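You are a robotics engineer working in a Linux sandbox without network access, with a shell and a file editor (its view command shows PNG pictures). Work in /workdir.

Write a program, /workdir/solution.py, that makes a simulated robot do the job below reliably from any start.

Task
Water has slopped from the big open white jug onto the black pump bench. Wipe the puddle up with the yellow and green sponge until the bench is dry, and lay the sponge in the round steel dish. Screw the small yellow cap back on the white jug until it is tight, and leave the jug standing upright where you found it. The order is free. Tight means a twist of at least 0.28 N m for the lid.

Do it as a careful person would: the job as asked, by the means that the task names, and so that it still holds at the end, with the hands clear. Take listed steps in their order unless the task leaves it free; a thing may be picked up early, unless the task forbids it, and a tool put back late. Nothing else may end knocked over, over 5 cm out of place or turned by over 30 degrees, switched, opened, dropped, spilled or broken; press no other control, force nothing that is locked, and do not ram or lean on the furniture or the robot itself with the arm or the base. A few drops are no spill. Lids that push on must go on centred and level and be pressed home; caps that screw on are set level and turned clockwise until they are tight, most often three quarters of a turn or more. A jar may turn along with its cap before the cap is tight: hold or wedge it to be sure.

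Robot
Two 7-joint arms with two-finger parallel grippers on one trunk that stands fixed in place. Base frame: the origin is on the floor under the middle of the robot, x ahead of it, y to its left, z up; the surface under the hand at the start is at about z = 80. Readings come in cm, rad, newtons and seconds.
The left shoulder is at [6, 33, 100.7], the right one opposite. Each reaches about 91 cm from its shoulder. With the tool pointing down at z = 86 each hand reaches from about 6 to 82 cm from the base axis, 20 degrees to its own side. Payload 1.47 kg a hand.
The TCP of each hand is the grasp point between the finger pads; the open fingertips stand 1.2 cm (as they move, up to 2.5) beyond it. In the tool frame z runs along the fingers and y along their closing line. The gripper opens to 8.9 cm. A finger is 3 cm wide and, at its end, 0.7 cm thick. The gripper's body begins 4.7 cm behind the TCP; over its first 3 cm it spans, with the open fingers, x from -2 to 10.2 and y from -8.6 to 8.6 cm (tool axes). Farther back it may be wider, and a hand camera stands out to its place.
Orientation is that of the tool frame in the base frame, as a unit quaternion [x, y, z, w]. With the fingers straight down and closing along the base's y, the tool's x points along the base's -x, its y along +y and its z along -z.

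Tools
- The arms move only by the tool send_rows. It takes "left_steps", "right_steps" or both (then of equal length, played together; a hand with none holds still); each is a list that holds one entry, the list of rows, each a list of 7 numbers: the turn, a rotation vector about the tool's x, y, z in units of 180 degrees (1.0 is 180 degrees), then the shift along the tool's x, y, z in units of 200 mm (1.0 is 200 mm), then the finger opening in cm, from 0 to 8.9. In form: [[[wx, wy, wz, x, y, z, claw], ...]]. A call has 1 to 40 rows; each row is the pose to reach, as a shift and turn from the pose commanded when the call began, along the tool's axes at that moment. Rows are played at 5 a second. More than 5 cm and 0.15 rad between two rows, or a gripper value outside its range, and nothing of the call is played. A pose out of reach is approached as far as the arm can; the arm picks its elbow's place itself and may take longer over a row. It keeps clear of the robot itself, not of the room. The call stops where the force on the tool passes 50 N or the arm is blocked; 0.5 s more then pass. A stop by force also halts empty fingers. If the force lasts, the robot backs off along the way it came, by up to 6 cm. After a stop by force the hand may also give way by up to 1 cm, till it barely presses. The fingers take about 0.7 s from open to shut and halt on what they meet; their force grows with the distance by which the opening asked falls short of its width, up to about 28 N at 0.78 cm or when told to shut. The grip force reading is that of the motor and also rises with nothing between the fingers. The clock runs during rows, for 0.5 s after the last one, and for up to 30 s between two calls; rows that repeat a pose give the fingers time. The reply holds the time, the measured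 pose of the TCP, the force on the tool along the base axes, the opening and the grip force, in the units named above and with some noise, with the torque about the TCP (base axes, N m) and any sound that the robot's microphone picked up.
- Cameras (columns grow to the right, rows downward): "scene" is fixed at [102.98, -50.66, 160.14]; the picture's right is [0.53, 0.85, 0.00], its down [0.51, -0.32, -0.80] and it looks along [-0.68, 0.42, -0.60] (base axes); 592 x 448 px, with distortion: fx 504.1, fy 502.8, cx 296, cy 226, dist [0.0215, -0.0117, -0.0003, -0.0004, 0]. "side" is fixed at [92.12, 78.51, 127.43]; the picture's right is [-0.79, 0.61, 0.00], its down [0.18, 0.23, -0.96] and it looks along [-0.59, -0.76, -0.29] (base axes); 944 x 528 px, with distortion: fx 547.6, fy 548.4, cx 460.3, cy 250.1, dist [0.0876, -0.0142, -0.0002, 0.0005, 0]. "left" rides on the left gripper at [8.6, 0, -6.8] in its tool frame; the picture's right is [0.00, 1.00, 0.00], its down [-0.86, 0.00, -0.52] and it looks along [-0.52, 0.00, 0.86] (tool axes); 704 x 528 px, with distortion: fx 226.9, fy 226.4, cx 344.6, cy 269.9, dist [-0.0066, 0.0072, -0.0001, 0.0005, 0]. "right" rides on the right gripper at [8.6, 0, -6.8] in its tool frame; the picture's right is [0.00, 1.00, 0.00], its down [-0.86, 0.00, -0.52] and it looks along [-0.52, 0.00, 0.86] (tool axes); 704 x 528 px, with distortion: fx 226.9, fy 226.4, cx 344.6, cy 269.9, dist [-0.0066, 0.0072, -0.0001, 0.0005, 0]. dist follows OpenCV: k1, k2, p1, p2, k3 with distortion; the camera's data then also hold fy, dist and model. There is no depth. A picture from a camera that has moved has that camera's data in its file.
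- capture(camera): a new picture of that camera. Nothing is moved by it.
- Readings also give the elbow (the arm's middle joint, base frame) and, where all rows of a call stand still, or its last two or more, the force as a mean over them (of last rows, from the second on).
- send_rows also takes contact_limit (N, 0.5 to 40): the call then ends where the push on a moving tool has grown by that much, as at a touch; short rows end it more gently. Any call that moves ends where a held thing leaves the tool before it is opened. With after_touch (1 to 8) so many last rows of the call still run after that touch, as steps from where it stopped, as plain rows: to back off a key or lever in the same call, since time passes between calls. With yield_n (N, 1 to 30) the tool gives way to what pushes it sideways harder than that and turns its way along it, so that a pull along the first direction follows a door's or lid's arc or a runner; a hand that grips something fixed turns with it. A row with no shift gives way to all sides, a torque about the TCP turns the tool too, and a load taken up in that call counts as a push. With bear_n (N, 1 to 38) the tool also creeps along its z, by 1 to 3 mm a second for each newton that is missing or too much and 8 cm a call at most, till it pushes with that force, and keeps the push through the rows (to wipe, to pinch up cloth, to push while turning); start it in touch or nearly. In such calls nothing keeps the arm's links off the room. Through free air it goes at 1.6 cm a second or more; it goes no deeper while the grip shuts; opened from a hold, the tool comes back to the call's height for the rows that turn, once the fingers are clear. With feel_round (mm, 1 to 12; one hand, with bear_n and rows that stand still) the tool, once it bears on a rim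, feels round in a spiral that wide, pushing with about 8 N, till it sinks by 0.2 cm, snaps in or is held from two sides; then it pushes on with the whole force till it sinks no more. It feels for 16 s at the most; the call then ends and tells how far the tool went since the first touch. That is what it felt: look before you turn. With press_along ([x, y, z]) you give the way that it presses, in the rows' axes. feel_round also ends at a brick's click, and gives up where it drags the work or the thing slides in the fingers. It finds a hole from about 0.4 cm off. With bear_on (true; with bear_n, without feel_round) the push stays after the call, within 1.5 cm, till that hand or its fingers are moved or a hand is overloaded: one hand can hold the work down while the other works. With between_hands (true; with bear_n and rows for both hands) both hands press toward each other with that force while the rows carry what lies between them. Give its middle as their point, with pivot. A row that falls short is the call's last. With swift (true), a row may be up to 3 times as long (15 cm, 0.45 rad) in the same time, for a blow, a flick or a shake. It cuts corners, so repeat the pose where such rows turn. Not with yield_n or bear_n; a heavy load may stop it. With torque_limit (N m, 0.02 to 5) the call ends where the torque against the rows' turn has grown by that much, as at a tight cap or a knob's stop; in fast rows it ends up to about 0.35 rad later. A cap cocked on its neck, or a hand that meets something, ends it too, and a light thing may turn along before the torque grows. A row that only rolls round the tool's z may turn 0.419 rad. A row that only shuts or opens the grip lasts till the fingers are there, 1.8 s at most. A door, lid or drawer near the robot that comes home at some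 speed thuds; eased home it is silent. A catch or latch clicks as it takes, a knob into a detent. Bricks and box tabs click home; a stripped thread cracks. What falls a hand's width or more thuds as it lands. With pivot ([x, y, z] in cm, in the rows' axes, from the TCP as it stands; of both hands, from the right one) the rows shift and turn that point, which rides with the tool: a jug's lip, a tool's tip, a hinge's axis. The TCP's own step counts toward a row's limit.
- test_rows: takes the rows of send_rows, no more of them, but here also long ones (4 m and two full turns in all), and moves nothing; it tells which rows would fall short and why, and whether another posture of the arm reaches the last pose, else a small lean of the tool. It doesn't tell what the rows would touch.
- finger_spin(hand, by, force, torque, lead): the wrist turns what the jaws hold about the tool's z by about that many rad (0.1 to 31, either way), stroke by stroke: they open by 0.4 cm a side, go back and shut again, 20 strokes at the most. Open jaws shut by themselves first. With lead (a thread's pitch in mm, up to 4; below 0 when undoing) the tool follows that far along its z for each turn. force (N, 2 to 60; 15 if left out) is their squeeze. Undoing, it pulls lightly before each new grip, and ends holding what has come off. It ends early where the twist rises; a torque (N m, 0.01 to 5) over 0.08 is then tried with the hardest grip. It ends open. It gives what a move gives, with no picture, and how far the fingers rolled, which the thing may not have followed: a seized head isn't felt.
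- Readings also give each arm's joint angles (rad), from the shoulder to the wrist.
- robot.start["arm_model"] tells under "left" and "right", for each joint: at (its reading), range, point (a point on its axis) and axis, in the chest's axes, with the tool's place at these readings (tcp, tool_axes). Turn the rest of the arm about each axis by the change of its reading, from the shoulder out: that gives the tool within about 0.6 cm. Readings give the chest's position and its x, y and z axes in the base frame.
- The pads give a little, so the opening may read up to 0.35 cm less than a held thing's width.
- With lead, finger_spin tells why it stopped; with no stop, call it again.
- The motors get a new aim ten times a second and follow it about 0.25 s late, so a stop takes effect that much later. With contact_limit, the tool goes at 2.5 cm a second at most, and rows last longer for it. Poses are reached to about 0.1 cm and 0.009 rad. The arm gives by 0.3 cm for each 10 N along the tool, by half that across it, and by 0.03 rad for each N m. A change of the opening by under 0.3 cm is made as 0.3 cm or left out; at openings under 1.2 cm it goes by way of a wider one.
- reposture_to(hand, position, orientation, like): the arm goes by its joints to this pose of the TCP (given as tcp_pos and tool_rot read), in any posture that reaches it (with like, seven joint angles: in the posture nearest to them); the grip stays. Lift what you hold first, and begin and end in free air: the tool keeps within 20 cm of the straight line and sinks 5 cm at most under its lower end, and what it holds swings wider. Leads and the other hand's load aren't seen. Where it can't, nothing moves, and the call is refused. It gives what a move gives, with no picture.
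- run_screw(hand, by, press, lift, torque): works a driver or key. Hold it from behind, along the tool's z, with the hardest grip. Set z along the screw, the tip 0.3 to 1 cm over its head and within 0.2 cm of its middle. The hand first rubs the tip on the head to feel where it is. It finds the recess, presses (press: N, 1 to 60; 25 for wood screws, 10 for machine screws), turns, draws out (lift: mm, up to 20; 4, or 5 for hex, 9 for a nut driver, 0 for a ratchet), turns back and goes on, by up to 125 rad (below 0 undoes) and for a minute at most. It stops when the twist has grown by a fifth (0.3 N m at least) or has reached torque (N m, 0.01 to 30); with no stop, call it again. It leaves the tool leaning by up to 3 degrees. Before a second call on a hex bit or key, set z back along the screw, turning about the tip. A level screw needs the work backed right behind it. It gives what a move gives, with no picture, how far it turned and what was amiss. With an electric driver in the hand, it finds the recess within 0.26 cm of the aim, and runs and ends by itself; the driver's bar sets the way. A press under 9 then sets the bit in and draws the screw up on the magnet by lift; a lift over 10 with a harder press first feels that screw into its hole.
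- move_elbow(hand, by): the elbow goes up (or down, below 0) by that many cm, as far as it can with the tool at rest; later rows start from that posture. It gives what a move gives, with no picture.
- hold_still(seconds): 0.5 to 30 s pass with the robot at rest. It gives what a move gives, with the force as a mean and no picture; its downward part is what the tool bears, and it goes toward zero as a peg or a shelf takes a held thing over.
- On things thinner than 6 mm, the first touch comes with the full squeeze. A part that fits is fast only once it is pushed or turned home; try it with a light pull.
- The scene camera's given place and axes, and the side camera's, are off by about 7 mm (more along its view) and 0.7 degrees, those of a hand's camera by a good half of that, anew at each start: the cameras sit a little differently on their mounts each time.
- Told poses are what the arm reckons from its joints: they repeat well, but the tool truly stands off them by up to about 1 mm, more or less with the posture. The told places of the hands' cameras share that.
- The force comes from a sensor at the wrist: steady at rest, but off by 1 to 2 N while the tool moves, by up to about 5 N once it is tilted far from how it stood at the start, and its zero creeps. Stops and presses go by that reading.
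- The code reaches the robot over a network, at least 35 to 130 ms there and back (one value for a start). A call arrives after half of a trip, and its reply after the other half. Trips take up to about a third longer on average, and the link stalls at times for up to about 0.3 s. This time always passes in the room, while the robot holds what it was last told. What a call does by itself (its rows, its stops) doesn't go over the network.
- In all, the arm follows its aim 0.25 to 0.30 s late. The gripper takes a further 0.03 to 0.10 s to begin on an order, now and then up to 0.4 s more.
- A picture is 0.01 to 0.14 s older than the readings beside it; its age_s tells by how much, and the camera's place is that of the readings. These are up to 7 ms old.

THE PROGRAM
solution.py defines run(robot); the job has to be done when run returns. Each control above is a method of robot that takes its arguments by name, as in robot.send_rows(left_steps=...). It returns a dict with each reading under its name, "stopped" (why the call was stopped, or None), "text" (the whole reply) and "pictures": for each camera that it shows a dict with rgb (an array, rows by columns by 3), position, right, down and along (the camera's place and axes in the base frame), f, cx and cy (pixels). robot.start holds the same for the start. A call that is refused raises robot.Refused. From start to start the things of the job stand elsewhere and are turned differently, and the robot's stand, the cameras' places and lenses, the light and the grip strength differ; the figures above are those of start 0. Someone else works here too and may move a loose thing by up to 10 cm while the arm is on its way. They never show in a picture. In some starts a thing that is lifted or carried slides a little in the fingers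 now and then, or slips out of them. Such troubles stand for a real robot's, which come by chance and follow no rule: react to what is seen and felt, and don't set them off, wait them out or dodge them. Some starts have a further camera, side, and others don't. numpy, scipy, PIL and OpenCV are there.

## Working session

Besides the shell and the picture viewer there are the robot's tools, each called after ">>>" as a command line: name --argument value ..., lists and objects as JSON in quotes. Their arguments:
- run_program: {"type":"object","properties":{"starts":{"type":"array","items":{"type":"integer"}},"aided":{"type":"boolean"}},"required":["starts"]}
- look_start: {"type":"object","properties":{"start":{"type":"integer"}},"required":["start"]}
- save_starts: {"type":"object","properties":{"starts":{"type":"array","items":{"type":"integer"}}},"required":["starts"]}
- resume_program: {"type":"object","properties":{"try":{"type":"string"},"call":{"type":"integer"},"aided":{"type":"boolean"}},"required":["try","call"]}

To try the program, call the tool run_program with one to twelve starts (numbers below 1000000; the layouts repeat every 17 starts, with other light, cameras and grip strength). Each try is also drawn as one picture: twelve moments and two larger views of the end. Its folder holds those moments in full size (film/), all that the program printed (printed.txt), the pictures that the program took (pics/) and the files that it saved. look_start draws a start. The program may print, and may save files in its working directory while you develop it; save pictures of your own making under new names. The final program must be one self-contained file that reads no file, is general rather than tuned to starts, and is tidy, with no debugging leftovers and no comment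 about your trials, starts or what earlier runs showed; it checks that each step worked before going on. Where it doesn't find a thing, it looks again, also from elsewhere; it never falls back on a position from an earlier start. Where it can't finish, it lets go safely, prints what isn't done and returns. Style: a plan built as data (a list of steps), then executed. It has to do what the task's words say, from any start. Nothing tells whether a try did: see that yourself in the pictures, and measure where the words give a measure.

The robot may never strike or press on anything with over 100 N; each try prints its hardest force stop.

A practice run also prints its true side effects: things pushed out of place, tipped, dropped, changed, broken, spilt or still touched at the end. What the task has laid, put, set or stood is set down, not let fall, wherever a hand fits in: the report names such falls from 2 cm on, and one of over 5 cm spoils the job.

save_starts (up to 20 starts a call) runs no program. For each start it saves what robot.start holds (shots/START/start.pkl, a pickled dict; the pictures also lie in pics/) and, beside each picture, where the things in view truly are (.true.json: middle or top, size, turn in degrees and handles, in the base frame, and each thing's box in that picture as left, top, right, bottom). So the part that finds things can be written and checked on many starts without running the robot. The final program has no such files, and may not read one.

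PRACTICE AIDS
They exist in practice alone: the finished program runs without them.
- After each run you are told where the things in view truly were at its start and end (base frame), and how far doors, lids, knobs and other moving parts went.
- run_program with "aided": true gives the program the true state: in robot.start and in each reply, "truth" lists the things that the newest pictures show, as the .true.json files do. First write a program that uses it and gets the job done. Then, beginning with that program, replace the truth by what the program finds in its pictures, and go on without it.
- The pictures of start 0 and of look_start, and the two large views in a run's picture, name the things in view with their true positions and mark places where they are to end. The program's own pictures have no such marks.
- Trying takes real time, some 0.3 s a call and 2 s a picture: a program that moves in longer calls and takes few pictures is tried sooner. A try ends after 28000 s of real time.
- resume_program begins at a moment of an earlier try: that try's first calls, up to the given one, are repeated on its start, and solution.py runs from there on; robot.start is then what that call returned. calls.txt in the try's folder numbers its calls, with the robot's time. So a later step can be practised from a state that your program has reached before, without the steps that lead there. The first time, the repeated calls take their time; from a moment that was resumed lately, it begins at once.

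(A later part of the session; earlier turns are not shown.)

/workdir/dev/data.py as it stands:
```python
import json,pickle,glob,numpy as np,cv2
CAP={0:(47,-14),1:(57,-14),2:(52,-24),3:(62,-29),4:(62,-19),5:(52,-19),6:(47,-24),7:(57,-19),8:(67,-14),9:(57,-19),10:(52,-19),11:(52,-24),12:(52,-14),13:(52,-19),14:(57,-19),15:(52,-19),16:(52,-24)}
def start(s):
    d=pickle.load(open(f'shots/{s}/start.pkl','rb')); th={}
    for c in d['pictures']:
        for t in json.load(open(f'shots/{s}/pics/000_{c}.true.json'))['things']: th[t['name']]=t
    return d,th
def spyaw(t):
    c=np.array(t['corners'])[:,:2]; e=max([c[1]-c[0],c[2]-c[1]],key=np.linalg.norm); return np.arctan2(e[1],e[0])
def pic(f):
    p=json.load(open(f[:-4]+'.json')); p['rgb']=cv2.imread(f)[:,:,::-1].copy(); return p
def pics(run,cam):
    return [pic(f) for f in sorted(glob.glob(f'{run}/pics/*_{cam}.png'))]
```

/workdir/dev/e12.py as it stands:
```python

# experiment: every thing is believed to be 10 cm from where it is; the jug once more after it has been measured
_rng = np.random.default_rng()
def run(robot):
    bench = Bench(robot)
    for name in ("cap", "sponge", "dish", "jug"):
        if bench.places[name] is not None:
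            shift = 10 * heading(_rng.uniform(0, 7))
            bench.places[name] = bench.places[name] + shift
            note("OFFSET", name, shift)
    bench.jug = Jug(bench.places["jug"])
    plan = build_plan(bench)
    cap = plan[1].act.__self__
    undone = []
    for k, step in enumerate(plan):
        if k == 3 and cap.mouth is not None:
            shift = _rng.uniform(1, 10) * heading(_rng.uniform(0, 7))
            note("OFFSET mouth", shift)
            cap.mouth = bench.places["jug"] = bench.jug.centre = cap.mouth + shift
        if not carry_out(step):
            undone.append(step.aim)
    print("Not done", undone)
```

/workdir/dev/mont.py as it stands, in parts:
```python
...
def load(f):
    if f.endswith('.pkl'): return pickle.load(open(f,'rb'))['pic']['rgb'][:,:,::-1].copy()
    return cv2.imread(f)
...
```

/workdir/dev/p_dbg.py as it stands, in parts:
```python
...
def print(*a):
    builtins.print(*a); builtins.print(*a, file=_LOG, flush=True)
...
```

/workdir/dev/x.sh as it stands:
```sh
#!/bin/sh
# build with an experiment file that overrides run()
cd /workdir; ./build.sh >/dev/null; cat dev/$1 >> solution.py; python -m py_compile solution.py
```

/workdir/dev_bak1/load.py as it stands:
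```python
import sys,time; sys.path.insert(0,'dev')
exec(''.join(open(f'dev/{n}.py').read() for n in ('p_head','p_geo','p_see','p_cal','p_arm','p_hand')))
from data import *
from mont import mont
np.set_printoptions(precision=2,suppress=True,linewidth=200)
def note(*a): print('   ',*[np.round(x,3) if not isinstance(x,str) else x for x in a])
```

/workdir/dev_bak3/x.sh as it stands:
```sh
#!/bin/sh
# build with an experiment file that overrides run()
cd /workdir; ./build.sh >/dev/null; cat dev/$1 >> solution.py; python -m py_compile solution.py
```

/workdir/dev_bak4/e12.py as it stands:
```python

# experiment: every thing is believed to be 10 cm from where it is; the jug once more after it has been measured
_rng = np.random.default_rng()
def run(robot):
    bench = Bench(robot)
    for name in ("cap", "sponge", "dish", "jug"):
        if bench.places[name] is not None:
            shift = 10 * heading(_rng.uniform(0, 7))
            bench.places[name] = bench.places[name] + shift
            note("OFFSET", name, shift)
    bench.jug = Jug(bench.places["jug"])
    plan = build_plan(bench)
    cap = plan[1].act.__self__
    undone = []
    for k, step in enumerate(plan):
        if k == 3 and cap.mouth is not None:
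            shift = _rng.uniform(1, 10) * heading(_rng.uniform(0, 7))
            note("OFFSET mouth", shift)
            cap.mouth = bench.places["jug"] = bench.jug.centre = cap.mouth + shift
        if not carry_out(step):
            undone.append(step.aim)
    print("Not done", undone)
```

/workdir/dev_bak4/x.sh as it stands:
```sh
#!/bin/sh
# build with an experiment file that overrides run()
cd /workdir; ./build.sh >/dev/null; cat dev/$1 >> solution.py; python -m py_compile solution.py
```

```bash
cd /workdir && sh dev/x.sh e12.py && wc -l solution.py
```

```text
1506 solution.py
```

>>> run_program --starts '[45,48,51,57,58,59,60,61]' --aided true

```text
start 45: the program ran to its end; ended at 316 s after 171 calls; force stops 0; side effects: none; picture: runs/026_start45/film.png
truly, at the start (base frame, cm): sponge middle [40.2, -22.9, 81.6]; steel parts dish middle [44.2, 19.2, 82.1], turned 72.0 degrees; water jug middle [47.4, -56.5, 93.4], turned 14.0 degrees
truly, at the end (base frame, cm): sponge middle [44.3, 19.3, 83.0]; steel parts dish middle [44.2, 19.2, 82.1], turned 73.0 degrees; water jug middle [47.4, -56.5, 93.4], turned 14.0 degrees; lid middle [47.4, -56.5, 106.1], turned 167.0 degrees
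truly, parts that move: gauge needle turns from 0 (shut) to 270 (open) degrees: 0 at the start, 0 to 0 on the way, 0 at the end; gauge coupler first cam lever turns from 0 (shut) to 125 (open) degrees: 0 at the start, 0 to 0 on the way, 0 at the end; test valve lever turns from 0 (shut) to 90 (open) degrees: 0 at the start, 0 to 0 on the way, 0 at the end; gauge coupler second cam lever turns from 0 (shut) to 125 (open) degrees: 0 at the start, 0 to 0 on the way, 0 at the end; dust cap second cam lever turns from 0 (shut) to 125 (open) degrees: -0 at the start, -0 to -0 on the way, -0 at the end; dust cap first cam lever turns from 0 (shut) to 125 (open) degrees: -0 at the start, -0 to -0 on the way, -0 at the end; spare clamp screw turns from 0 (shut) to 720 (open) degrees: 0 at the start, 0 to 0 on the way, 0 at the end; spare clamp screw turns from 0 (shut) to 720 (open) degrees: 0 at the start, 0 to 0 on the way, 0 at the end
The fingers are empty: the right hand did not reach [ 48.7 -63.7 111.9]: stopped in row 10 (right hand): the held thing left the tool; the commanded pose is now the measured one.
Trouble while trying to set the cap on the neck: the cap is not on the neck.
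Trouble while trying to set the cap on the neck: the jug is not to be seen where it was.
Trouble while trying to set the cap on the neck: the cap does not sit well in the fingers.
Not done []

start 48: the program ran to its end; ended at 187 s after 110 calls; force stops 0; side effects: none; picture: runs/026_start48/film.png
truly, at the start (base frame, cm): sponge middle [44.5, -16.3, 81.6]; steel parts dish middle [51.1, 52.8, 82.1], turned 101.0 degrees; water jug middle [48.6, -43.4, 93.4], turned 39.0 degrees
truly, at the end (base frame, cm): sponge middle [51.2, 52.9, 83.0]; steel parts dish middle [51.1, 52.8, 82.1], turned 101.0 degrees; water jug middle [48.6, -43.4, 93.4], turned 39.0 degrees; lid middle [48.6, -43.4, 106.1], turned -31.0 degrees
truly, parts that move: pump outlet clamp screw turns from 0 (shut) to 720 (open) degrees: 630 at the start, 630 to 630 on the way, 630 at the end; gauge coupler first cam lever turns from 0 (shut) to 125 (open) degrees: 0 at the start, 0 to 0 on the way, 0 at the end; gauge coupler second cam lever turns from 0 (shut) to 125 (open) degrees: 0 at the start, 0 to 0 on the way, 0 at the end; test valve lever turns from 0 (shut) to 90 (open) degrees: 0 at the start, 0 to 0 on the way, 0 at the end; gauge needle turns from 0 (shut) to 270 (open) degrees: 0 at the start, 0 to 0 on the way, 0 at the end; spare clamp screw turns from 0 (shut) to 720 (open) degrees: 0 at the start, 0 to 0 on the way, 0 at the end; dust cap second cam lever turns from 0 (shut) to 125 (open) degrees: -0 at the start, -0 to -0 on the way, -0 at the end; dust cap first cam lever turns from 0 (shut) to 125 (open) degrees: -0 at the start, -0 to -0 on the way, -0 at the end
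Trouble while trying to measure the jug: the jug is not to be seen where it was.
Not done []

start 51: the program ran to its end; ended at 317 s after 166 calls; force stops 5, the hardest at 66 N; side effects: none; picture: runs/026_start51/film.png
truly, at the start (base frame, cm): sponge middle [30.9, 7.8, 81.6]; steel parts dish middle [48.6, 39.5, 82.1], turned -147.0 degrees; water jug middle [49.3, -43.8, 93.4], turned 4.0 degrees
truly, at the end (base frame, cm): sponge middle [48.8, 39.7, 83.0]; steel parts dish middle [48.6, 39.5, 82.1], turned -147.0 degrees; water jug middle [49.3, -43.8, 93.4], turned 4.0 degrees
truly, parts that move: pump outlet clamp screw turns from 0 (shut) to 720 (open) degrees: 630 at the start, 630 to 630 on the way, 630 at the end; test valve lever turns from 0 (shut) to 90 (open) degrees: 0 at the start, 0 to 0 on the way, 0 at the end; gauge coupler first cam lever turns from 0 (shut) to 125 (open) degrees: 0 at the start, 0 to 0 on the way, 0 at the end; gauge coupler second cam lever turns from 0 (shut) to 125 (open) degrees: 0 at the start, 0 to 0 on the way, 0 at the end; spare clamp screw turns from 0 (shut) to 720 (open) degrees: 0 at the start, 0 to 0 on the way, 0 at the end; dust cap second cam lever turns from 0 (shut) to 125 (open) degrees: -0 at the start, -0 to -0 on the way, -0 at the end; dust cap first cam lever turns from 0 (shut) to 125 (open) degrees: -0 at the start, -0 to -0 on the way, -0 at the end; spare clamp screw turns from 0 (shut) to 720 (open) degrees: 0 at the start, 0 to 0 on the way, 0 at the end
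Trouble while trying to measure the jug: the jug is not to be seen where it was.
Trouble while trying to pick up the cap: the right hand did not reach [ 47.  -14.1  92. ]: stopped in row 6 (right hand): the held thing left the tool; the commanded pose is now the measured one.
The fingers are empty: the right hand did not reach [ 52.5 -50.8 111.9]: stopped in row 10 (right hand): the held thing left the tool; the commanded pose is now the measured one.
Trouble while trying to set the cap on the neck: the cap is not on the neck.
Trouble while trying to hold the cap open side down: the right hand did not reach [41.1 -2.4 84.8]: stopped in row 11 (right hand): the held thing left the tool; the commanded pose is now the measured one.
Trouble while trying to set the cap on the neck: the right hand did not reach [ 49.5 -58.9 116.3]: stopped in row 3 (right hand): the force on the tool passed its limit at 61 N (the readings are from after the stop); the commanded pose is now the measured one.
Trouble while trying to measure the jug: the right hand did not reach [ 49.5 -58.9 116.3]: stopped in row 3 (right hand): the force on the tool passed its limit at 62 N (the readings are from after the stop); the commanded pose is now the measured one.
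Trouble while trying to measure the jug: the right hand did not reach [ 49.5 -58.9 116.3]: stopped in row 3 (right hand): the force on the tool passed its limit at 62 N (the readings are from after the stop); the commanded pose is now the measured one.
Trouble while trying to measure the jug: the right hand did not reach [ 49.5 -58.9 116.3]: stopped in row 2 (right hand): the force on the tool passed its limit at 64 N (the readings are from after the stop); the commanded pose is now the measured one.
Trouble while trying to measure the jug: the right hand did not reach [ 49.5 -58.9 116.3]: stopped in row 2 (right hand): the force on the tool passed its limit at 66 N (the readings are from after the stop); the commanded pose is now the measured one.
Trouble while trying to free the right hand: the right hand did not reach [41.3 -2.3 84.8]: stopped in row 17 (right hand): the held thing left the tool; the commanded pose is now the measured one.
Not done ['set the cap on the neck', 'screw the cap tight on the jug']

start 57: the program ran to its end; ended at 191 s after 108 calls; force stops 0; side effects: none; picture: runs/026_start57/film.png
truly, at the start (base frame, cm): sponge middle [32.1, -17.9, 81.6]; steel parts dish middle [49.0, 28.9, 82.1], turned -40.0 degrees; water jug middle [42.0, -39.3, 93.4], turned 117.0 degrees; test valve lever middle [56.6, -3.5, 84.5], turned to 0.0 degrees (shut 0.0, open 90.0); dust cap second cam lever middle [54.9, 9.8, 81.8], turned to -0.0 degrees (shut 0.0, open 125.0); gauge coupler middle [58.2, -6.0, 82.7], turned -177.0 degrees; dust cap middle [57.5, 10.1, 81.8], turned -10.0 degrees; gauge coupler first cam lever middle [55.9, -10.9, 81.8], turned to 0.0 degrees (shut 0.0, open 125.0); dust cap first cam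 lever middle [59.9, 8.9, 81.8], turned to -0.0 degrees (shut 0.0, open 125.0); battery plug middle [63.5, 23.7, 89.3], turned 90.0 degrees
truly, at the end (base frame, cm): sponge middle [49.0, 29.0, 83.0]; steel parts dish middle [49.0, 28.9, 82.1], turned -40.0 degrees; water jug middle [42.0, -39.3, 93.4], turned 117.0 degrees; lid middle [42.0, -39.3, 106.1], turned -9.0 degrees
truly, parts that move: test valve lever turns from 0 (shut) to 90 (open) degrees: 0 at the start, 0 to 0 on the way, 0 at the end; dust cap second cam lever turns from 0 (shut) to 125 (open) degrees: -0 at the start, -0 to -0 on the way, -0 at the end; gauge coupler first cam lever turns from 0 (shut) to 125 (open) degrees: 0 at the start, 0 to 0 on the way, 0 at the end; dust cap first cam lever turns from 0 (shut) to 125 (open) degrees: -0 at the start, -0 to -0 on the way, -0 at the end; pump outlet clamp screw turns from 0 (shut) to 720 (open) degrees: 630 at the start, 630 to 630 on the way, 630 at the end; gauge coupler second cam lever turns from 0 (shut) to 125 (open) degrees: 0 at the start, 0 to 0 on the way, 0 at the end; spare clamp screw turns from 0 (shut) to 720 (open) degrees: 0 at the start, 0 to 0 on the way, 0 at the end; spare clamp screw turns from 0 (shut) to 720 (open) degrees: 0 at the start, 0 to 0 on the way, 0 at the end
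Trouble while trying to measure the jug: the jug is not to be seen where it was.
Not done []

start 58: the program ran to its end; ended at 201 s after 113 calls; force stops 0; side effects: none; picture: runs/026_start58/film.png
truly, at the start (base frame, cm): sponge middle [56.1, -6.0, 81.6]; steel parts dish middle [60.2, 32.1, 82.1], turned -38.0 degrees; water jug middle [47.0, -44.3, 93.4], turned 132.0 degrees; test valve lever middle [66.6, 1.5, 84.5], turned to 0.0 degrees (shut 0.0, open 90.0)
truly, at the end (base frame, cm): sponge middle [60.4, 32.0, 83.0]; steel parts dish middle [60.2, 32.1, 82.1], turned -38.0 degrees; water jug middle [47.0, -44.2, 93.4], turned 132.0 degrees; lid middle [47.0, -44.2, 106.1], turned -31.0 degrees
truly, parts that move: test valve lever turns from 0 (shut) to 90 (open) degrees: 0 at the start, 0 to 0 on the way, 0 at the end; pump outlet clamp screw turns from 0 (shut) to 720 (open) degrees: 630 at the start, 630 to 630 on the way, 630 at the end; gauge coupler first cam lever turns from 0 (shut) to 125 (open) degrees: 0 at the start, 0 to 0 on the way, 0 at the end; gauge coupler second cam lever turns from 0 (shut) to 125 (open) degrees: 0 at the start, 0 to 0 on the way, 0 at the end; spare clamp screw turns from 0 (shut) to 720 (open) degrees: 0 at the start, 0 to 0 on the way, 0 at the end; spare clamp screw turns from 0 (shut) to 720 (open) degrees: 0 at the start, 0 to 0 on the way, 0 at the end; dust cap second cam lever turns from 0 (shut) to 125 (open) degrees: -0 at the start, -0 to -0 on the way, -0 at the end; dust cap first cam lever turns from 0 (shut) to 125 (open) degrees: -0 at the start, -0 to -0 on the way, -0 at the end
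Trouble while trying to measure the jug: the jug is not to be seen where it was.
Not done []

start 59: the program ran to its end; ended at 214 s after 115 calls; force stops 0; side effects: none; picture: runs/026_start59/film.png
truly, at the start (base frame, cm): sponge middle [66.4, -3.5, 81.6]; steel parts dish middle [63.9, 45.4, 82.1], turned -20.0 degrees; water jug middle [53.1, -31.8, 93.4], turned -92.0 degrees
truly, at the end (base frame, cm): sponge middle [63.8, 45.6, 83.0]; steel parts dish middle [63.9, 45.4, 82.1], turned -20.0 degrees; water jug middle [53.3, -31.7, 93.4], turned -96.0 degrees; lid middle [53.3, -31.7, 106.1], turned -17.0 degrees
truly, parts that move: gauge coupler first cam lever turns from 0 (shut) to 125 (open) degrees: 0 at the start, 0 to 0 on the way, 0 at the end; gauge coupler second cam lever turns from 0 (shut) to 125 (open) degrees: 0 at the start, 0 to 0 on the way, 0 at the end; test valve lever turns from 0 (shut) to 90 (open) degrees: 0 at the start, 0 to 0 on the way, 0 at the end; pump outlet clamp screw turns from 0 (shut) to 720 (open) degrees: 630 at the start, 630 to 630 on the way, 630 at the end; spare clamp screw turns from 0 (shut) to 720 (open) degrees: 0 at the start, 0 to 0 on the way, 0 at the end; strainer hose clamp screw turns from 0 (shut) to 720 (open) degrees: 630 at the start, 630 to 630 on the way, 630 at the end; gauge needle turns from 0 (shut) to 270 (open) degrees: 0 at the start, 0 to 0 on the way, 0 at the end; dust cap second cam lever turns from 0 (shut) to 125 (open) degrees: -0 at the start, -0 to -0 on the way, -0 at the end
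Trouble while trying to measure the jug: the jug is not to be seen where it was.
Not done []

start 60: the program ran to its end; ended at 187 s after 110 calls; force stops 0; side effects: none; picture: runs/026_start60/film.png
truly, at the start (base frame, cm): sponge middle [58.4, -7.1, 81.6]; steel parts dish middle [45.1, 27.5, 82.1], turned 104.0 degrees; water jug middle [49.0, -49.6, 93.4], turned -152.0 degrees; test valve lever middle [66.6, 1.5, 84.5], turned to 0.0 degrees (shut 0.0, open 90.0)
truly, at the end (base frame, cm): sponge middle [45.3, 27.5, 83.0]; steel parts dish middle [45.1, 27.5, 82.1], turned 104.0 degrees; water jug middle [49.0, -49.6, 93.4], turned -152.0 degrees; lid middle [49.0, -49.6, 106.1], turned -39.0 degrees
truly, parts that move: test valve lever turns from 0 (shut) to 90 (open) degrees: 0 at the start, 0 to 0 on the way, 0 at the end; pump outlet clamp screw turns from 0 (shut) to 720 (open) degrees: 630 at the start, 630 to 630 on the way, 630 at the end; gauge coupler first cam lever turns from 0 (shut) to 125 (open) degrees: 0 at the start, 0 to 0 on the way, 0 at the end; gauge coupler second cam lever turns from 0 (shut) to 125 (open) degrees: 0 at the start, 0 to 0 on the way, 0 at the end; spare clamp screw turns from 0 (shut) to 720 (open) degrees: 0 at the start, 0 to 0 on the way, 0 at the end; spare clamp screw turns from 0 (shut) to 720 (open) degrees: 0 at the start, 0 to 0 on the way, 0 at the end; strainer hose clamp screw turns from 0 (shut) to 720 (open) degrees: 630 at the start, 630 to 630 on the way, 630 at the end; gauge needle turns from 0 (shut) to 270 (open) degrees: 0 at the start, 0 to 0 on the way, 0 at the end
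Trouble while trying to measure the jug: the jug is not to be seen where it was.
Not done []

start 61: the program ran to its end; ended at 187 s after 107 calls; force stops 0; side effects: none; picture: runs/026_start61/film.png
truly, at the start (base frame, cm): sponge middle [51.4, -8.3, 81.6]; steel parts dish middle [42.2, 50.6, 82.1], turned -171.0 degrees; water jug middle [48.1, -50.6, 93.4], turned 25.0 degrees; test valve lever middle [61.6, 1.5, 84.5], turned to 0.0 degrees (shut 0.0, open 90.0)
truly, at the end (base frame, cm): sponge middle [41.9, 50.8, 83.0]; steel parts dish middle [42.2, 50.6, 82.1], turned -171.0 degrees; water jug middle [48.2, -50.5, 93.4], turned 23.0 degrees; lid middle [48.2, -50.5, 106.1], turned -39.0 degrees
truly, parts that move: test valve lever turns from 0 (shut) to 90 (open) degrees: 0 at the start, 0 to 0 on the way, 0 at the end; pump outlet clamp screw turns from 0 (shut) to 720 (open) degrees: 630 at the start, 630 to 630 on the way, 630 at the end; gauge coupler first cam lever turns from 0 (shut) to 125 (open) degrees: 0 at the start, 0 to 0 on the way, 0 at the end; gauge coupler second cam lever turns from 0 (shut) to 125 (open) degrees: 0 at the start, 0 to 0 on the way, 0 at the end; strainer hose clamp screw turns from 0 (shut) to 720 (open) degrees: 630 at the start, 630 to 630 on the way, 630 at the end; spare clamp screw turns from 0 (shut) to 720 (open) degrees: 0 at the start, 0 to 0 on the way, 0 at the end; spare clamp screw turns from 0 (shut) to 720 (open) degrees: 0 at the start, 0 to 0 on the way, 0 at the end; dust cap second cam lever turns from 0 (shut) to 125 (open) degrees: -0 at the start, -0 to -0 on the way, -0 at the end
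Trouble while trying to measure the jug: the jug is not to be seen where it was.
Not done []
```

```bash
cd /workdir && cat runs/026_start51/log.txt | cut -c1-230 | sed -n 1,150p
```

```text
OFFSET cap [1.242 9.923]
OFFSET sponge [9.545 2.982]
OFFSET dish [-9.808 -1.953]
OFFSET jug [-8.947  4.466]
== measure the jug 0.0
  [3] pic right [38.45, -48.42, 116.24] ('sponge', [30.9, 7.8, 81.6], None, None) ('steel ', [48.6, 39.5, 82.1], -147.0, 0) ('water ', [49.3, -43.8, 93.4], 4.0, 0)
mouth [ 49.264 -43.847] 0.962 2.031 0.472
Trouble while trying to measure the jug: the jug is not to be seen where it was.
== measure the jug 6.5
  [5] pic scene None
  [7] pic left [38.07, 14.01, 123.9]
  [10] pic right [37.98, -21.94, 123.98] ('lid', [47.0, -14.0, 81.1], 90.0, 0)
looked for jug [ 48.  -44.4]
  [13] pic right [45.78, -52.76, 116.35]
mouth [ 49.645 -43.997] 1.0 2.129 0.903
  [15] pic right [47.47, -52.28, 116.28]
mouth [ 49.611 -43.987] 1.0 2.094 0.972
  [17] pic right [51.71, -35.73, 116.28]
mouth [ 49.202 -43.666] 1.0 2.085 0.944
jug [ 49.407 -43.827] 13.751
== pick up the cap 29.9
posture [ 0.974  0.079 -0.384  1.752  0.028  1.309 -1.506] [ 11.62 -28.21 129.5 ]
  [19] pic right [47.3, -4.39, 103.79]
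cap [ 47.386 -14.466] 2.551 0.903
cap grasp [ 47.386 -14.466  82.75   -1.222   0.   ] 1.5 12.648
  [21] pic right [47.4, -14.54, 89.21]
mount right [-0.368 -0.241  0.384  0.004  0.005  0.002]
cap [ 47.057 -14.108] 2.435 1.0
hollow -0.039
width 4.72 28.2 [ 47.04 -14.11  82.73] [ 0.836  0.173 -0.407  2.288  0.108  0.702 -1.573]
  [25] t=46.7 stopped in row 6 (right hand): the held thing left the tool
Trouble while trying to pick up the cap: the right hand did not reach [ 47.  -14.1  92. ]: stopped in row 6 (right hand): the held thing left the tool; the commanded pose is now the measured one.
== pick up the cap 48.3
  [28] pic scene None
  [30] pic left [38.04, 14.05, 124.06]
  [33] pic right [38.06, -22.03, 123.86] ('lid', [46.9, -14.0, 81.1], 82.0, 0)
looked for cap [ 46.  -14.4]
posture [ 0.559 -0.127 -0.117  1.976 -0.01   1.295 -0.433] [  7.5  -32.81 130.4 ]
  [36] pic right [45.99, -14.36, 103.81]
cap [ 46.908 -14.042] 2.493 0.944
cap grasp [ 46.908 -14.042  82.75   -2.269   0.   ] 1.5 13.082
  [38] pic right [46.93, -14.07, 89.25]
mount right [-0.272 -0.291  0.412  0.003  0.003  0.001]
cap [ 46.937 -14.067] 2.432 1.0
hollow 0.089
width 4.72 28.0 [ 46.89 -14.04  82.71] [ 0.532  0.155 -0.098  2.295  0.024  0.693 -0.456]
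OFFSET mouth [ 3.142 -7.006]
== set the cap on the neck 75.6
  [43] t=78.2 stopped in row 10 (right hand): the held thing left the tool heard: thud
The fingers are empty: the right hand did not reach [ 52.5 -50.8 111.9]: stopped in row 10 (right hand): the held thing left the tool; the commanded pose is now the measured one.
  [47] pic right [52.51, -50.82, 114.03] ('lid', [47.4, -26.7, 81.1], 140.0, 180)
Trouble while trying to set the cap on the neck: the cap is not on the neck.
== pick up the cap 84.7
  [49] pic scene None
  [51] pic left [45.99, 41.98, 117.99]
  [54] pic right [46.07, -63.91, 118.95]
looked for cap [ 45.6 -27.6]
posture [-0.442 -0.311  0.501  2.112  0.154  1.307  0.696] [  2.9  -28.81 130.01]
  [57] pic right [45.59, -27.56, 103.79]
cap [ 47.388 -26.674] 2.513 1.0
cap grasp [ 47.388 -26.674  82.75   -3.84    0.   ] 1.5 8.638
  [59] pic right [47.3, -26.68, 89.25]
mount right [-0.215 -0.334  0.353  0.002  0.003 -0.   ]
cap [ 47.353 -26.713] 2.457 1.0
hollow 0.529
width 4.65 28.1 [ 47.34 -26.69  82.76] [-0.419  0.073  0.567  2.414 -0.056  0.668  0.888]
== hold the cap open side down 113.3
  [65] pic right [45.23, -2.41, 109.87] INHAND [0.05, -0.08, 1.57] 180
turning place [41.093 -2.433] 0.0 1.92 [45.093 -2.433]
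  [66] t=123.7 stopped in row 11 (right hand): the held thing left the tool heard: thud
Trouble while trying to hold the cap open side down: the right hand did not reach [41.1 -2.4 84.8]: stopped in row 11 (right hand): the held thing left the tool; the commanded pose is now the measured one.
== pick up the cap 125.3
  [69] pic scene None
  [71] pic left [51.98, 15.94, 113.99]
  [74] pic right [61.06, -37.99, 115.13]
looked for cap [41.2  0. ]
posture [-1.129 -0.934  1.272  1.761  0.883  1.689  1.33 ] [  0.9  -10.38 119.39]
  [77] pic right [41.04, -0.02, 103.7]
cap [42.834  0.255] 2.519 0.986
cap grasp [42.834  0.255 82.75  -4.363  0.   ] 1.5 34.283
  [79] pic right [42.89, 0.22, 89.28]
mount right [-0.157 -0.233  0.411  0.001  0.004 -0.001]
cap [42.641  0.384] 2.471 0.958
hollow 0.659
width 4.72 27.8 [42.68  0.36 82.79] [-1.199 -1.117  1.644  2.021  1.185  1.325  1.203]
== hold the cap open side down 157.3
  [85] pic right [45.06, -2.28, 109.98] INHAND [0.19, -0.07, 1.68] 180
turning place [41.093 -2.433] 0.0 1.92 [45.093 -2.433]
  [88] t=175.3 stopped in row 9 (right hand): the force on the tool changed by as much as was asked
put down 0.03
width 4.72 27.4 [40.15 -3.32 82.87] [-0.264  0.937  1.028  2.794  0.223 -1.332 -0.815]
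  [96] t=192.7 stopped in row 9 (right hand): the force on the tool changed by as much as was asked
put down 0.169
width 4.75 28.0 [39.48 -3.84 83.09] [ 0.712  0.51   0.002  2.847 -0.005 -1.269 -0.007]
  [102] t=206.8 stopped in row 9 (right hand): the force on the tool changed by as much as was asked
put down 0.219
== pick up the cap 210.1
posture [ 0.632 -0.023  0.086  1.862 -0.003  1.302 -2.595] [  9.4  -29.9  130.12]
  [106] pic right [41.64, -1.93, 103.8] ('lid', [41.2, -2.3, 81.1], -151.0, 0)
cap [41.416 -2.268] 2.479 1.0
cap grasp [41.416 -2.268 82.75   0.175  0.   ] 1.5 35.332
  [108] pic right [41.34, -2.28, 89.24]
mount right [-0.218 -0.294  0.318  0.002  0.003  0.008]
cap [41.316 -2.27 ] 2.434 1.0
hollow 0.099
width 4.72 27.9 [41.31 -2.27 82.77] [ 0.62   0.201  0.099  2.232 -0.038  0.707 -2.567]
== hold the cap open side down 225.4
== set the cap on the neck 225.4
  [114] pic right [52.63, -50.91, 111.62] INHAND [-0.0, -0.02, 1.72] 1
arc [-0.302 -0.33 ] 0.46 0.028
  [116] t=233.7 stopped in row 3 (right hand): the force on the tool passed its limit at 61 N (the readings are from after the stop)
Trouble while trying to set the cap on the neck: the right hand did not reach [ 49.5 -58.9 116.3]: stopped in row 3 (right hand): the force on the tool passed its limit at 61 N (the readings are from after the stop); the commanded
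== measure the jug 233.7
  [118] t=236.2 stopped in row 3 (right hand): the force on the tool passed its limit at 62 N (the readings are from after the stop)
Trouble while trying to measure the jug: the right hand did not reach [ 49.5 -58.9 116.3]: stopped in row 3 (right hand): the force on the tool passed its limit at 62 N (the readings are from after the stop); the commanded pose is
== measure the jug 236.2
  [120] t=238.6 stopped in row 3 (right hand): the force on the tool passed its limit at 62 N (the readings are from after the stop)
Trouble while trying to measure the jug: the right hand did not reach [ 49.5 -58.9 116.3]: stopped in row 3 (right hand): the force on the tool passed its limit at 62 N (the readings are from after the stop); the commanded pose is
== measure the jug 238.6
  [122] t=241.0 stopped in row 2 (right hand): the force on the tool passed its limit at 64 N (the readings are from after the stop)
Trouble while trying to measure the jug: the right hand did not reach [ 49.5 -58.9 116.3]: stopped in row 2 (right hand): the force on the tool passed its limit at 64 N (the readings are from after the stop); the commanded pose is
== measure the jug 241.0
  [124] t=243.2 stopped in row 2 (right hand): the force on the tool passed its limit at 66 N (the readings are from after the stop)
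Trouble while trying to measure the jug: the right hand did not reach [ 49.5 -58.9 116.3]: stopped in row 2 (right hand): the force on the tool passed its limit at 66 N (the readings are from after the stop); the commanded pose is
== free the right hand 243.2
  [125] t=247.4 stopped in row 17 (right hand): the held thing left the tool heard: thud
Trouble while trying to free the right hand: the right hand did not reach [41.3 -2.3 84.8]: stopped in row 17 (right hand): the held thing left the tool; the commanded pose is now the measured one.
== draw the right hand back 249.1
== outline the puddle 252.3
  [129] pic left [36.88, 10.69, 109.98] ('lid', [41.0, -15.7, 81.1], -167.0, 0)
  [131] pic left [44.31, 10.87, 97.98]
mount left [-0.254  0.16   0.292 -0.011  0.001  0.003]
puddle [43.578  9.435] 61.36
== pick up the sponge 257.7
posture [ 0.759 -0.258 -0.148  2.101 -0.042  1.297 -2.686] [  4.71  35.3  130.39]
  [133] pic left [39.53, 10.56, 103.8]
sponge [30.751  7.793] [6.449 9.525] 8.13 0.206 0.053
  [135] pic left [30.76, 7.82, 90.21]
sponge [30.979  7.749] [6.364 9.546] 8.13 -0.077 0.2
sponge grasp [30.973  7.795 83.2    1.713  0.   ] 44.435
width 4.8 7.5 [31.07  7.74 83.35] [ 0.569 -0.148  0.225  2.632  0.051  0.654 -0.674]
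  [140] pic left [31.0, 7.78, 91.83] INHAND [-0.02, 0.0, 2.13] None
held sponge [-3.9  4.8]
  [141] pic left [31.0, 7.78, 91.83] INHAND [-0.02, 0.0, 2.13] None
held sponge [-3.6  4.7]
== wipe the bench dry 272.6
wipe yaw 0.0 2.0
  [143] pic left [42.6, 14.9, 87.19] INHAND [-0.01, -0.0, 2.19] None
held sponge [-3.6  4.8]
  [145] t=280.8 stopped in row 8 (left hand): the force on the tool changed by as much as was asked
```

View /workdir/runs/026_start51/film.png

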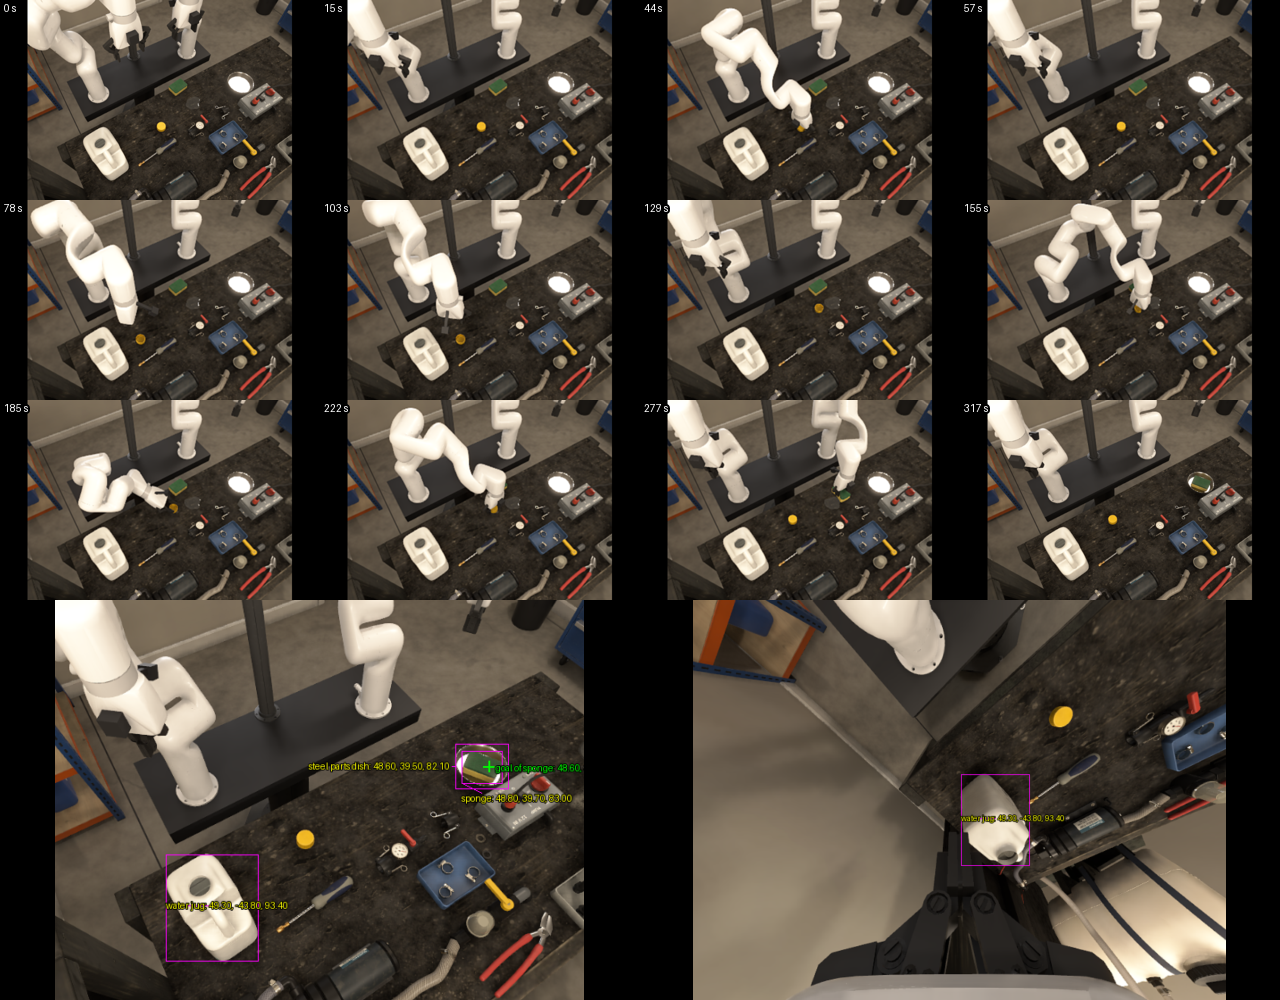

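```bash
cd /workdir && ls runs/026_start51/pics | head -60; ls runs/026_start51/film; ls runs/026_start51; sed -n 110,128p runs/026_start51/calls.txt
```

```text
000_left.json
000_left.png
000_right.json
000_right.png
000_scene.json
000_scene.png
000_side.json
000_side.png
004_right.json
004_right.png
006_scene.json
006_scene.png
008_left.json
008_left.png
012_right.json
012_right.png
016_right.json
016_right.png
018_right.json
018_right.png
021_right.json
021_right.png
024_right.json
024_right.png
026_right.json
026_right.png
035_scene.json
035_scene.png
037_left.json
037_left.png
041_right.json
041_right.png
045_right.json
045_right.png
047_right.json
047_right.png
059_right.json
059_right.png
061_scene.json
061_scene.png
063_left.json
063_left.png
067_right.json
067_right.png
071_right.json
071_right.png
073_right.json
073_right.png
081_right.json
081_right.png
086_scene.json
086_scene.png
088_left.json
088_left.png
092_right.json
092_right.png
096_right.json
096_right.png
098_right.json
098_right.png
00_0s.png
01_15s.png
02_44s.png
03_57s.png
04_78s.png
05_103s.png
06_129s.png
07_155s.png
08_185s.png
09_222s.png
10_277s.png
11_317s.png
calls.txt
film
film.png
log.txt
pics
printed.txt
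solution.py
110 221.9 s send_rows
111 223.6 s send_rows
112 225.4 s send_rows
113 230.4 s send_rows
114 230.6 s capture
115 232.7 s send_rows
116 233.7 s send_rows
117 235.0 s send_rows
118 236.2 s send_rows
119 237.5 s send_rows
120 238.6 s send_rows
121 239.9 s send_rows
122 241.0 s send_rows
123 242.2 s send_rows
124 243.2 s send_rows
125 247.4 s send_rows
126 249.1 s send_rows
127 252.3 s send_rows
128 255.0 s send_rows
```

```bash
cd /workdir && ls runs/026_start51/pics | tail -50 | grep png | tr '\n' ' '; python - <<'EOF'
from PIL import Image
import glob
fs=sorted(glob.glob('runs/026_start51/pics/*_right.png'))
print(fs)
ims=[Image.open('runs/026_start51/pics/000_side.png'),Image.open('runs/026_start51/pics/000_scene.png'),Image.open('runs/026_start51/pics/067_right.png'),Image.open(fs[-1])]
W=Image.new('RGB',(944+704,528*2))
W.paste(ims[0],(0,0));W.paste(ims[1],(944,0));W.paste(ims[2],(0,528));W.paste(ims[3],(944,528))
W.save('/tmp/v1.png')
EOF
```

```text
067_right.png 071_right.png 073_right.png 081_right.png 086_scene.png 088_left.png 092_right.png 096_right.png 098_right.png 106_right.png 131_right.png 133_right.png 140_right.png 157_left.png 159_left.png 162_left.png 164_left.png 169_left.png 170_left.png 173_left.png 186_left.png 187_left.png 189_left.png 191_left.png 197_left.png ['runs/026_start51/pics/000_right.png', 'runs/026_start51/pics/004_right.png', 'runs/026_start51/pics/012_right.png', 'runs/026_start51/pics/016_right.png', 'runs/026_start51/pics/018_right.png', 'runs/026_start51/pics/021_right.png', 'runs/026_start51/pics/024_right.png', 'runs/026_start51/pics/026_right.png', 'runs/026_start51/pics/041_right.png', 'runs/026_start51/pics/045_right.png', 'runs/026_start51/pics/047_right.png', 'runs/026_start51/pics/059_right.png', 'runs/026_start51/pics/067_right.png',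 'runs/026_start51/pics/071_right.png', 'runs/026_start51/pics/073_right.png', 'runs/026_start51/pics/081_right.png', 'runs/026_start51/pics/092_right.png', 'runs/026_start51/pics/096_right.png', 'runs/026_start51/pics/098_right.png', 'runs/026_start51/pics/106_right.png', 'runs/026_start51/pics/131_right.png', 'runs/026_start51/pics/133_right.png', 'runs/026_start51/pics/140_right.png']
```

View /tmp/v1.png

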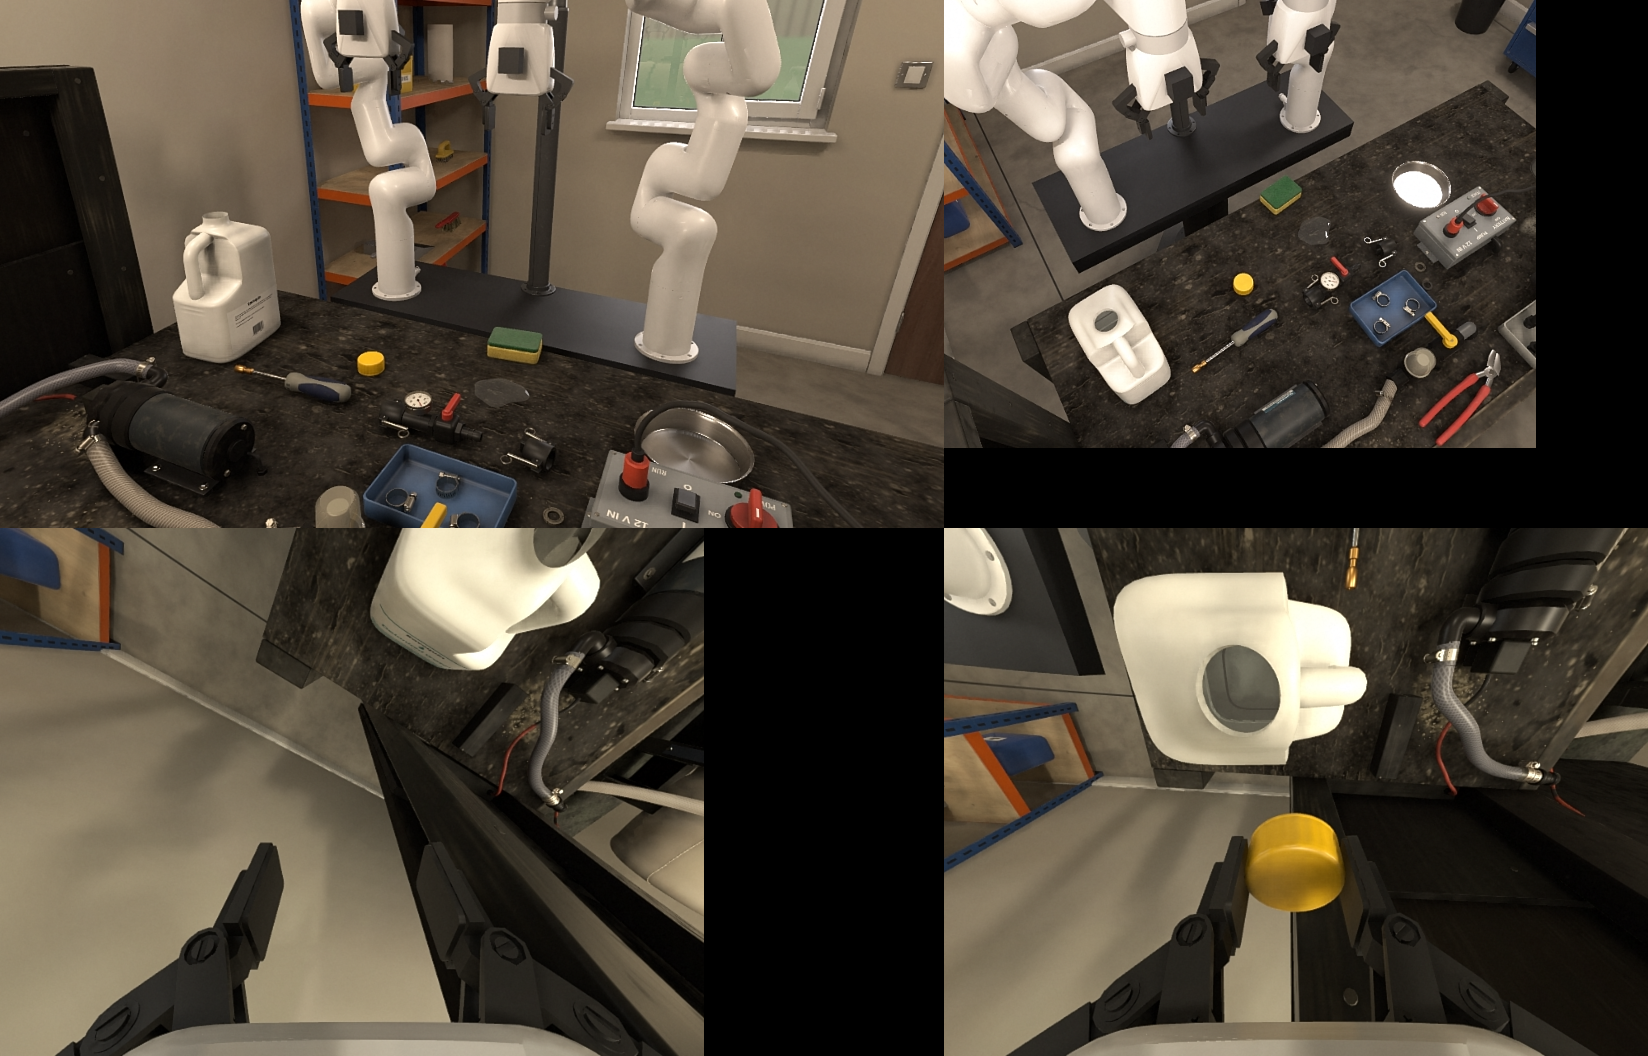

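```bash
cd /workdir && ls shots | tr '\n' ' '; cat dev/load.py; ls shots/0 shots/0/pics; python - <<'EOF'
import json,glob
for s in range(17):
    f=glob.glob(f'shots/{s}/pics/*scene.true.json')
    T=json.load(open(f[0]))
    T=T if isinstance(T,list) else T.get('things',T)
    if s==0: print(json.dumps(T)[:1500])
EOF
```

```text
0 1 10 11 12 13 14 15 16 17 18 19 2 20 21 22 23 24 25 26 27 28 29 3 30 31 32 33 34 35 36 37 38 39 4 40 41 42 43 44 45 46 47 48 49 5 50 51 52 53 54 55 56 6 7 8 9 import sys,time; sys.path.insert(0,'dev')
exec(''.join(open(f'dev/{n}.py').read() for n in ('p_head','p_geo','p_arm','p_see','p_cal','p_hand','p_bench','p_cap','p_wipe','p_job')))
from data import *
from mont import mont
np.set_printoptions(precision=2,suppress=True,linewidth=200)
def note(*a): print('   ',*[np.round(x,3) if not isinstance(x,str) else x for x in a])
shots/0:
pics
start.pkl

shots/0/pics:
000_left.json
000_left.png
000_left.true.json
000_right.json
000_right.png
000_right.true.json
000_scene.json
000_scene.png
000_scene.true.json
000_side.json
000_side.png
000_side.true.json
[{"name": "sponge", "centre": [30.9, 7.8, 81.6], "corners": [[27.3, 11.8, 81.7], [28.6, 2.9, 80.3], [34.5, 3.8, 81.7], [33.2, 12.7, 82.9]], "top_z": 83.2, "box": [316, 240, 362, 278]}, {"name": "steel parts dish", "centre": [48.6, 39.5, 82.1], "size": [15.0, 14.6, 4.2], "yaw": -147.0, "tilt": 0, "foot_top_z": [80.0, 84.2], "box": [459, 228, 525, 274]}, {"name": "water jug", "centre": [49.3, -43.8, 93.4], "size": [17.0, 11.8, 26.8], "yaw": 4.0, "tilt": 0, "foot_top_z": [80.0, 106.8], "handles": [[56.2, -43.3, 97.1]], "box": [84, 306, 206, 452]}]
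```

```bash
cd /workdir && cat dev/data.py dev/mont.py; python - <<'EOF'
import sys; sys.path.insert(0,'dev')
from PIL import Image, ImageDraw
import glob, json
W=Image.new('RGB',(5*355,4*269))
for s in range(17):
    im=Image.open(f'shots/{s}/pics/000_scene.png').resize((355,269))
    T=json.load(open(f'shots/{s}/pics/000_scene.true.json'))
    j=[t['centre'] for t in T if t['name']=='water jug']
    ImageDraw.Draw(im).text((3,3),f'{s} {j}',fill='yellow')
    W.paste(im,(355*(s%5),269*(s//5)))
W.save('/tmp/v2.png')
EOF
```

```text
import json,pickle,glob,numpy as np,cv2
CAP={0:(47,-14),1:(57,-14),2:(52,-24),3:(62,-29),4:(62,-19),5:(52,-19),6:(47,-24),7:(57,-19),8:(67,-14),9:(57,-19),10:(52,-19),11:(52,-24),12:(52,-14),13:(52,-19),14:(57,-19),15:(52,-19),16:(52,-24)}
def start(s):
    d=pickle.load(open(f'shots/{s}/start.pkl','rb')); th={}
    for c in d['pictures']:
        for t in json.load(open(f'shots/{s}/pics/000_{c}.true.json'))['things']: th[t['name']]=t
    return d,th
def spyaw(t):
    c=np.array(t['corners'])[:,:2]; e=max([c[1]-c[0],c[2]-c[1]],key=np.linalg.norm); return np.arctan2(e[1],e[0])
def pic(f):
    p=json.load(open(f[:-4]+'.json')); p['rgb']=cv2.imread(f)[:,:,::-1].copy(); return p
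def pics(run,cam):
    return [pic(f) for f in sorted(glob.glob(f'{run}/pics/*_{cam}.png'))]
import sys,cv2,numpy as np,pickle
def load(f):
    if f.endswith('.pkl'): return pickle.load(open(f,'rb'))['pic']['rgb'][:,:,::-1].copy()
    return cv2.imread(f)
def mont(ims,name,cols,sz=None):
    if sz is None: sz=ims[0].shape[1::-1]
    ims=[cv2.resize(i,sz,interpolation=cv2.INTER_AREA if sz[0]<i.shape[1] else cv2.INTER_CUBIC) for i in ims]
    while len(ims)%cols: ims.append(ims[0]*0)
    cv2.imwrite(name,np.vstack([np.hstack(ims[i:i+cols]) for i in range(0,len(ims),cols)]))
if __name__=='__main__':
    out,cols,sc=sys.argv[1],int(sys.argv[2]),float(sys.argv[3])
    ims=[load(f) for f in sys.argv[4:]]
    mont(ims,out,cols,(int(ims[0].shape[1]*sc),int(ims[0].shape[0]*sc)))Traceback (most recent call last):
  File "<stdin>", line 8, in <module>
TypeError: string indices must be integers, not 'str'
```

View /tmp/v2.png

```text
The path /tmp/v2.png does not exist. Please provide a valid path.
```

```bash
cd /workdir && python - <<'EOF'
import sys; sys.path.insert(0,'dev')
from PIL import Image, ImageDraw
from data import start
W=Image.new('RGB',(5*355,4*269))
for s in range(17):
    im=Image.open(f'shots/{s}/pics/000_scene.png').resize((355,269))
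    d,th=start(s)
    ImageDraw.Draw(im).text((3,3),f"{s} {th['water jug']['centre']}",fill='yellow')
    W.paste(im,(355*(s%5),269*(s//5)))
    print(s, th['water jug']['centre'], 'side' in d['pictures'], sorted(th))
W.save('/tmp/v2.png')
EOF
```

```text
0 [49.3, -43.8, 93.4] True ['sponge', 'steel parts dish', 'water jug']
1 [47.0, -31.3, 93.4] True ['sponge', 'steel parts dish', 'water jug']
2 [43.7, -45.7, 93.4] True ['sponge', 'steel parts dish', 'water jug']
3 [51.3, -43.4, 93.4] True ['sponge', 'steel parts dish', 'water jug']
4 [51.7, -30.0, 93.4] True ['sponge', 'steel parts dish', 'water jug']
5 [45.0, -51.0, 93.4] True ['sponge', 'steel parts dish', 'water jug']
6 [42.0, -39.3, 93.4] True ['battery lead', 'battery plug', 'dust cap', 'dust cap first cam lever', 'dust cap second cam lever', 'gauge coupler', 'sponge', 'steel parts dish', 'test valve lever', 'water jug']
7 [47.0, -44.3, 93.4] True ['sponge', 'steel parts dish', 'water jug']
8 [53.1, -31.8, 93.4] True ['sponge', 'steel parts dish', 'water jug']
9 [49.0, -49.6, 93.4] True ['sponge', 'steel parts dish', 'test valve lever', 'water jug']
10 [48.1, -50.6, 93.4] True ['sponge', 'steel parts dish', 'water jug']
11 [47.4, -56.5, 93.4] True ['dust cap second cam lever', 'gauge coupler', 'gauge needle', 'sponge', 'steel parts dish', 'test valve lever', 'water jug']
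12 [49.9, -42.7, 93.4] True ['sponge', 'steel parts dish', 'water jug']
13 [44.7, -35.2, 93.4] True ['sponge', 'steel parts dish', 'water jug']
14 [48.6, -43.4, 93.4] True ['sponge', 'steel parts dish', 'test valve lever', 'water jug']
15 [41.4, -53.2, 93.4] True ['sponge', 'steel parts dish', 'water jug']
16 [41.6, -38.8, 93.4] True ['dust cap second cam lever', 'gauge coupler', 'sponge', 'steel parts dish', 'test valve lever', 'water jug']
```

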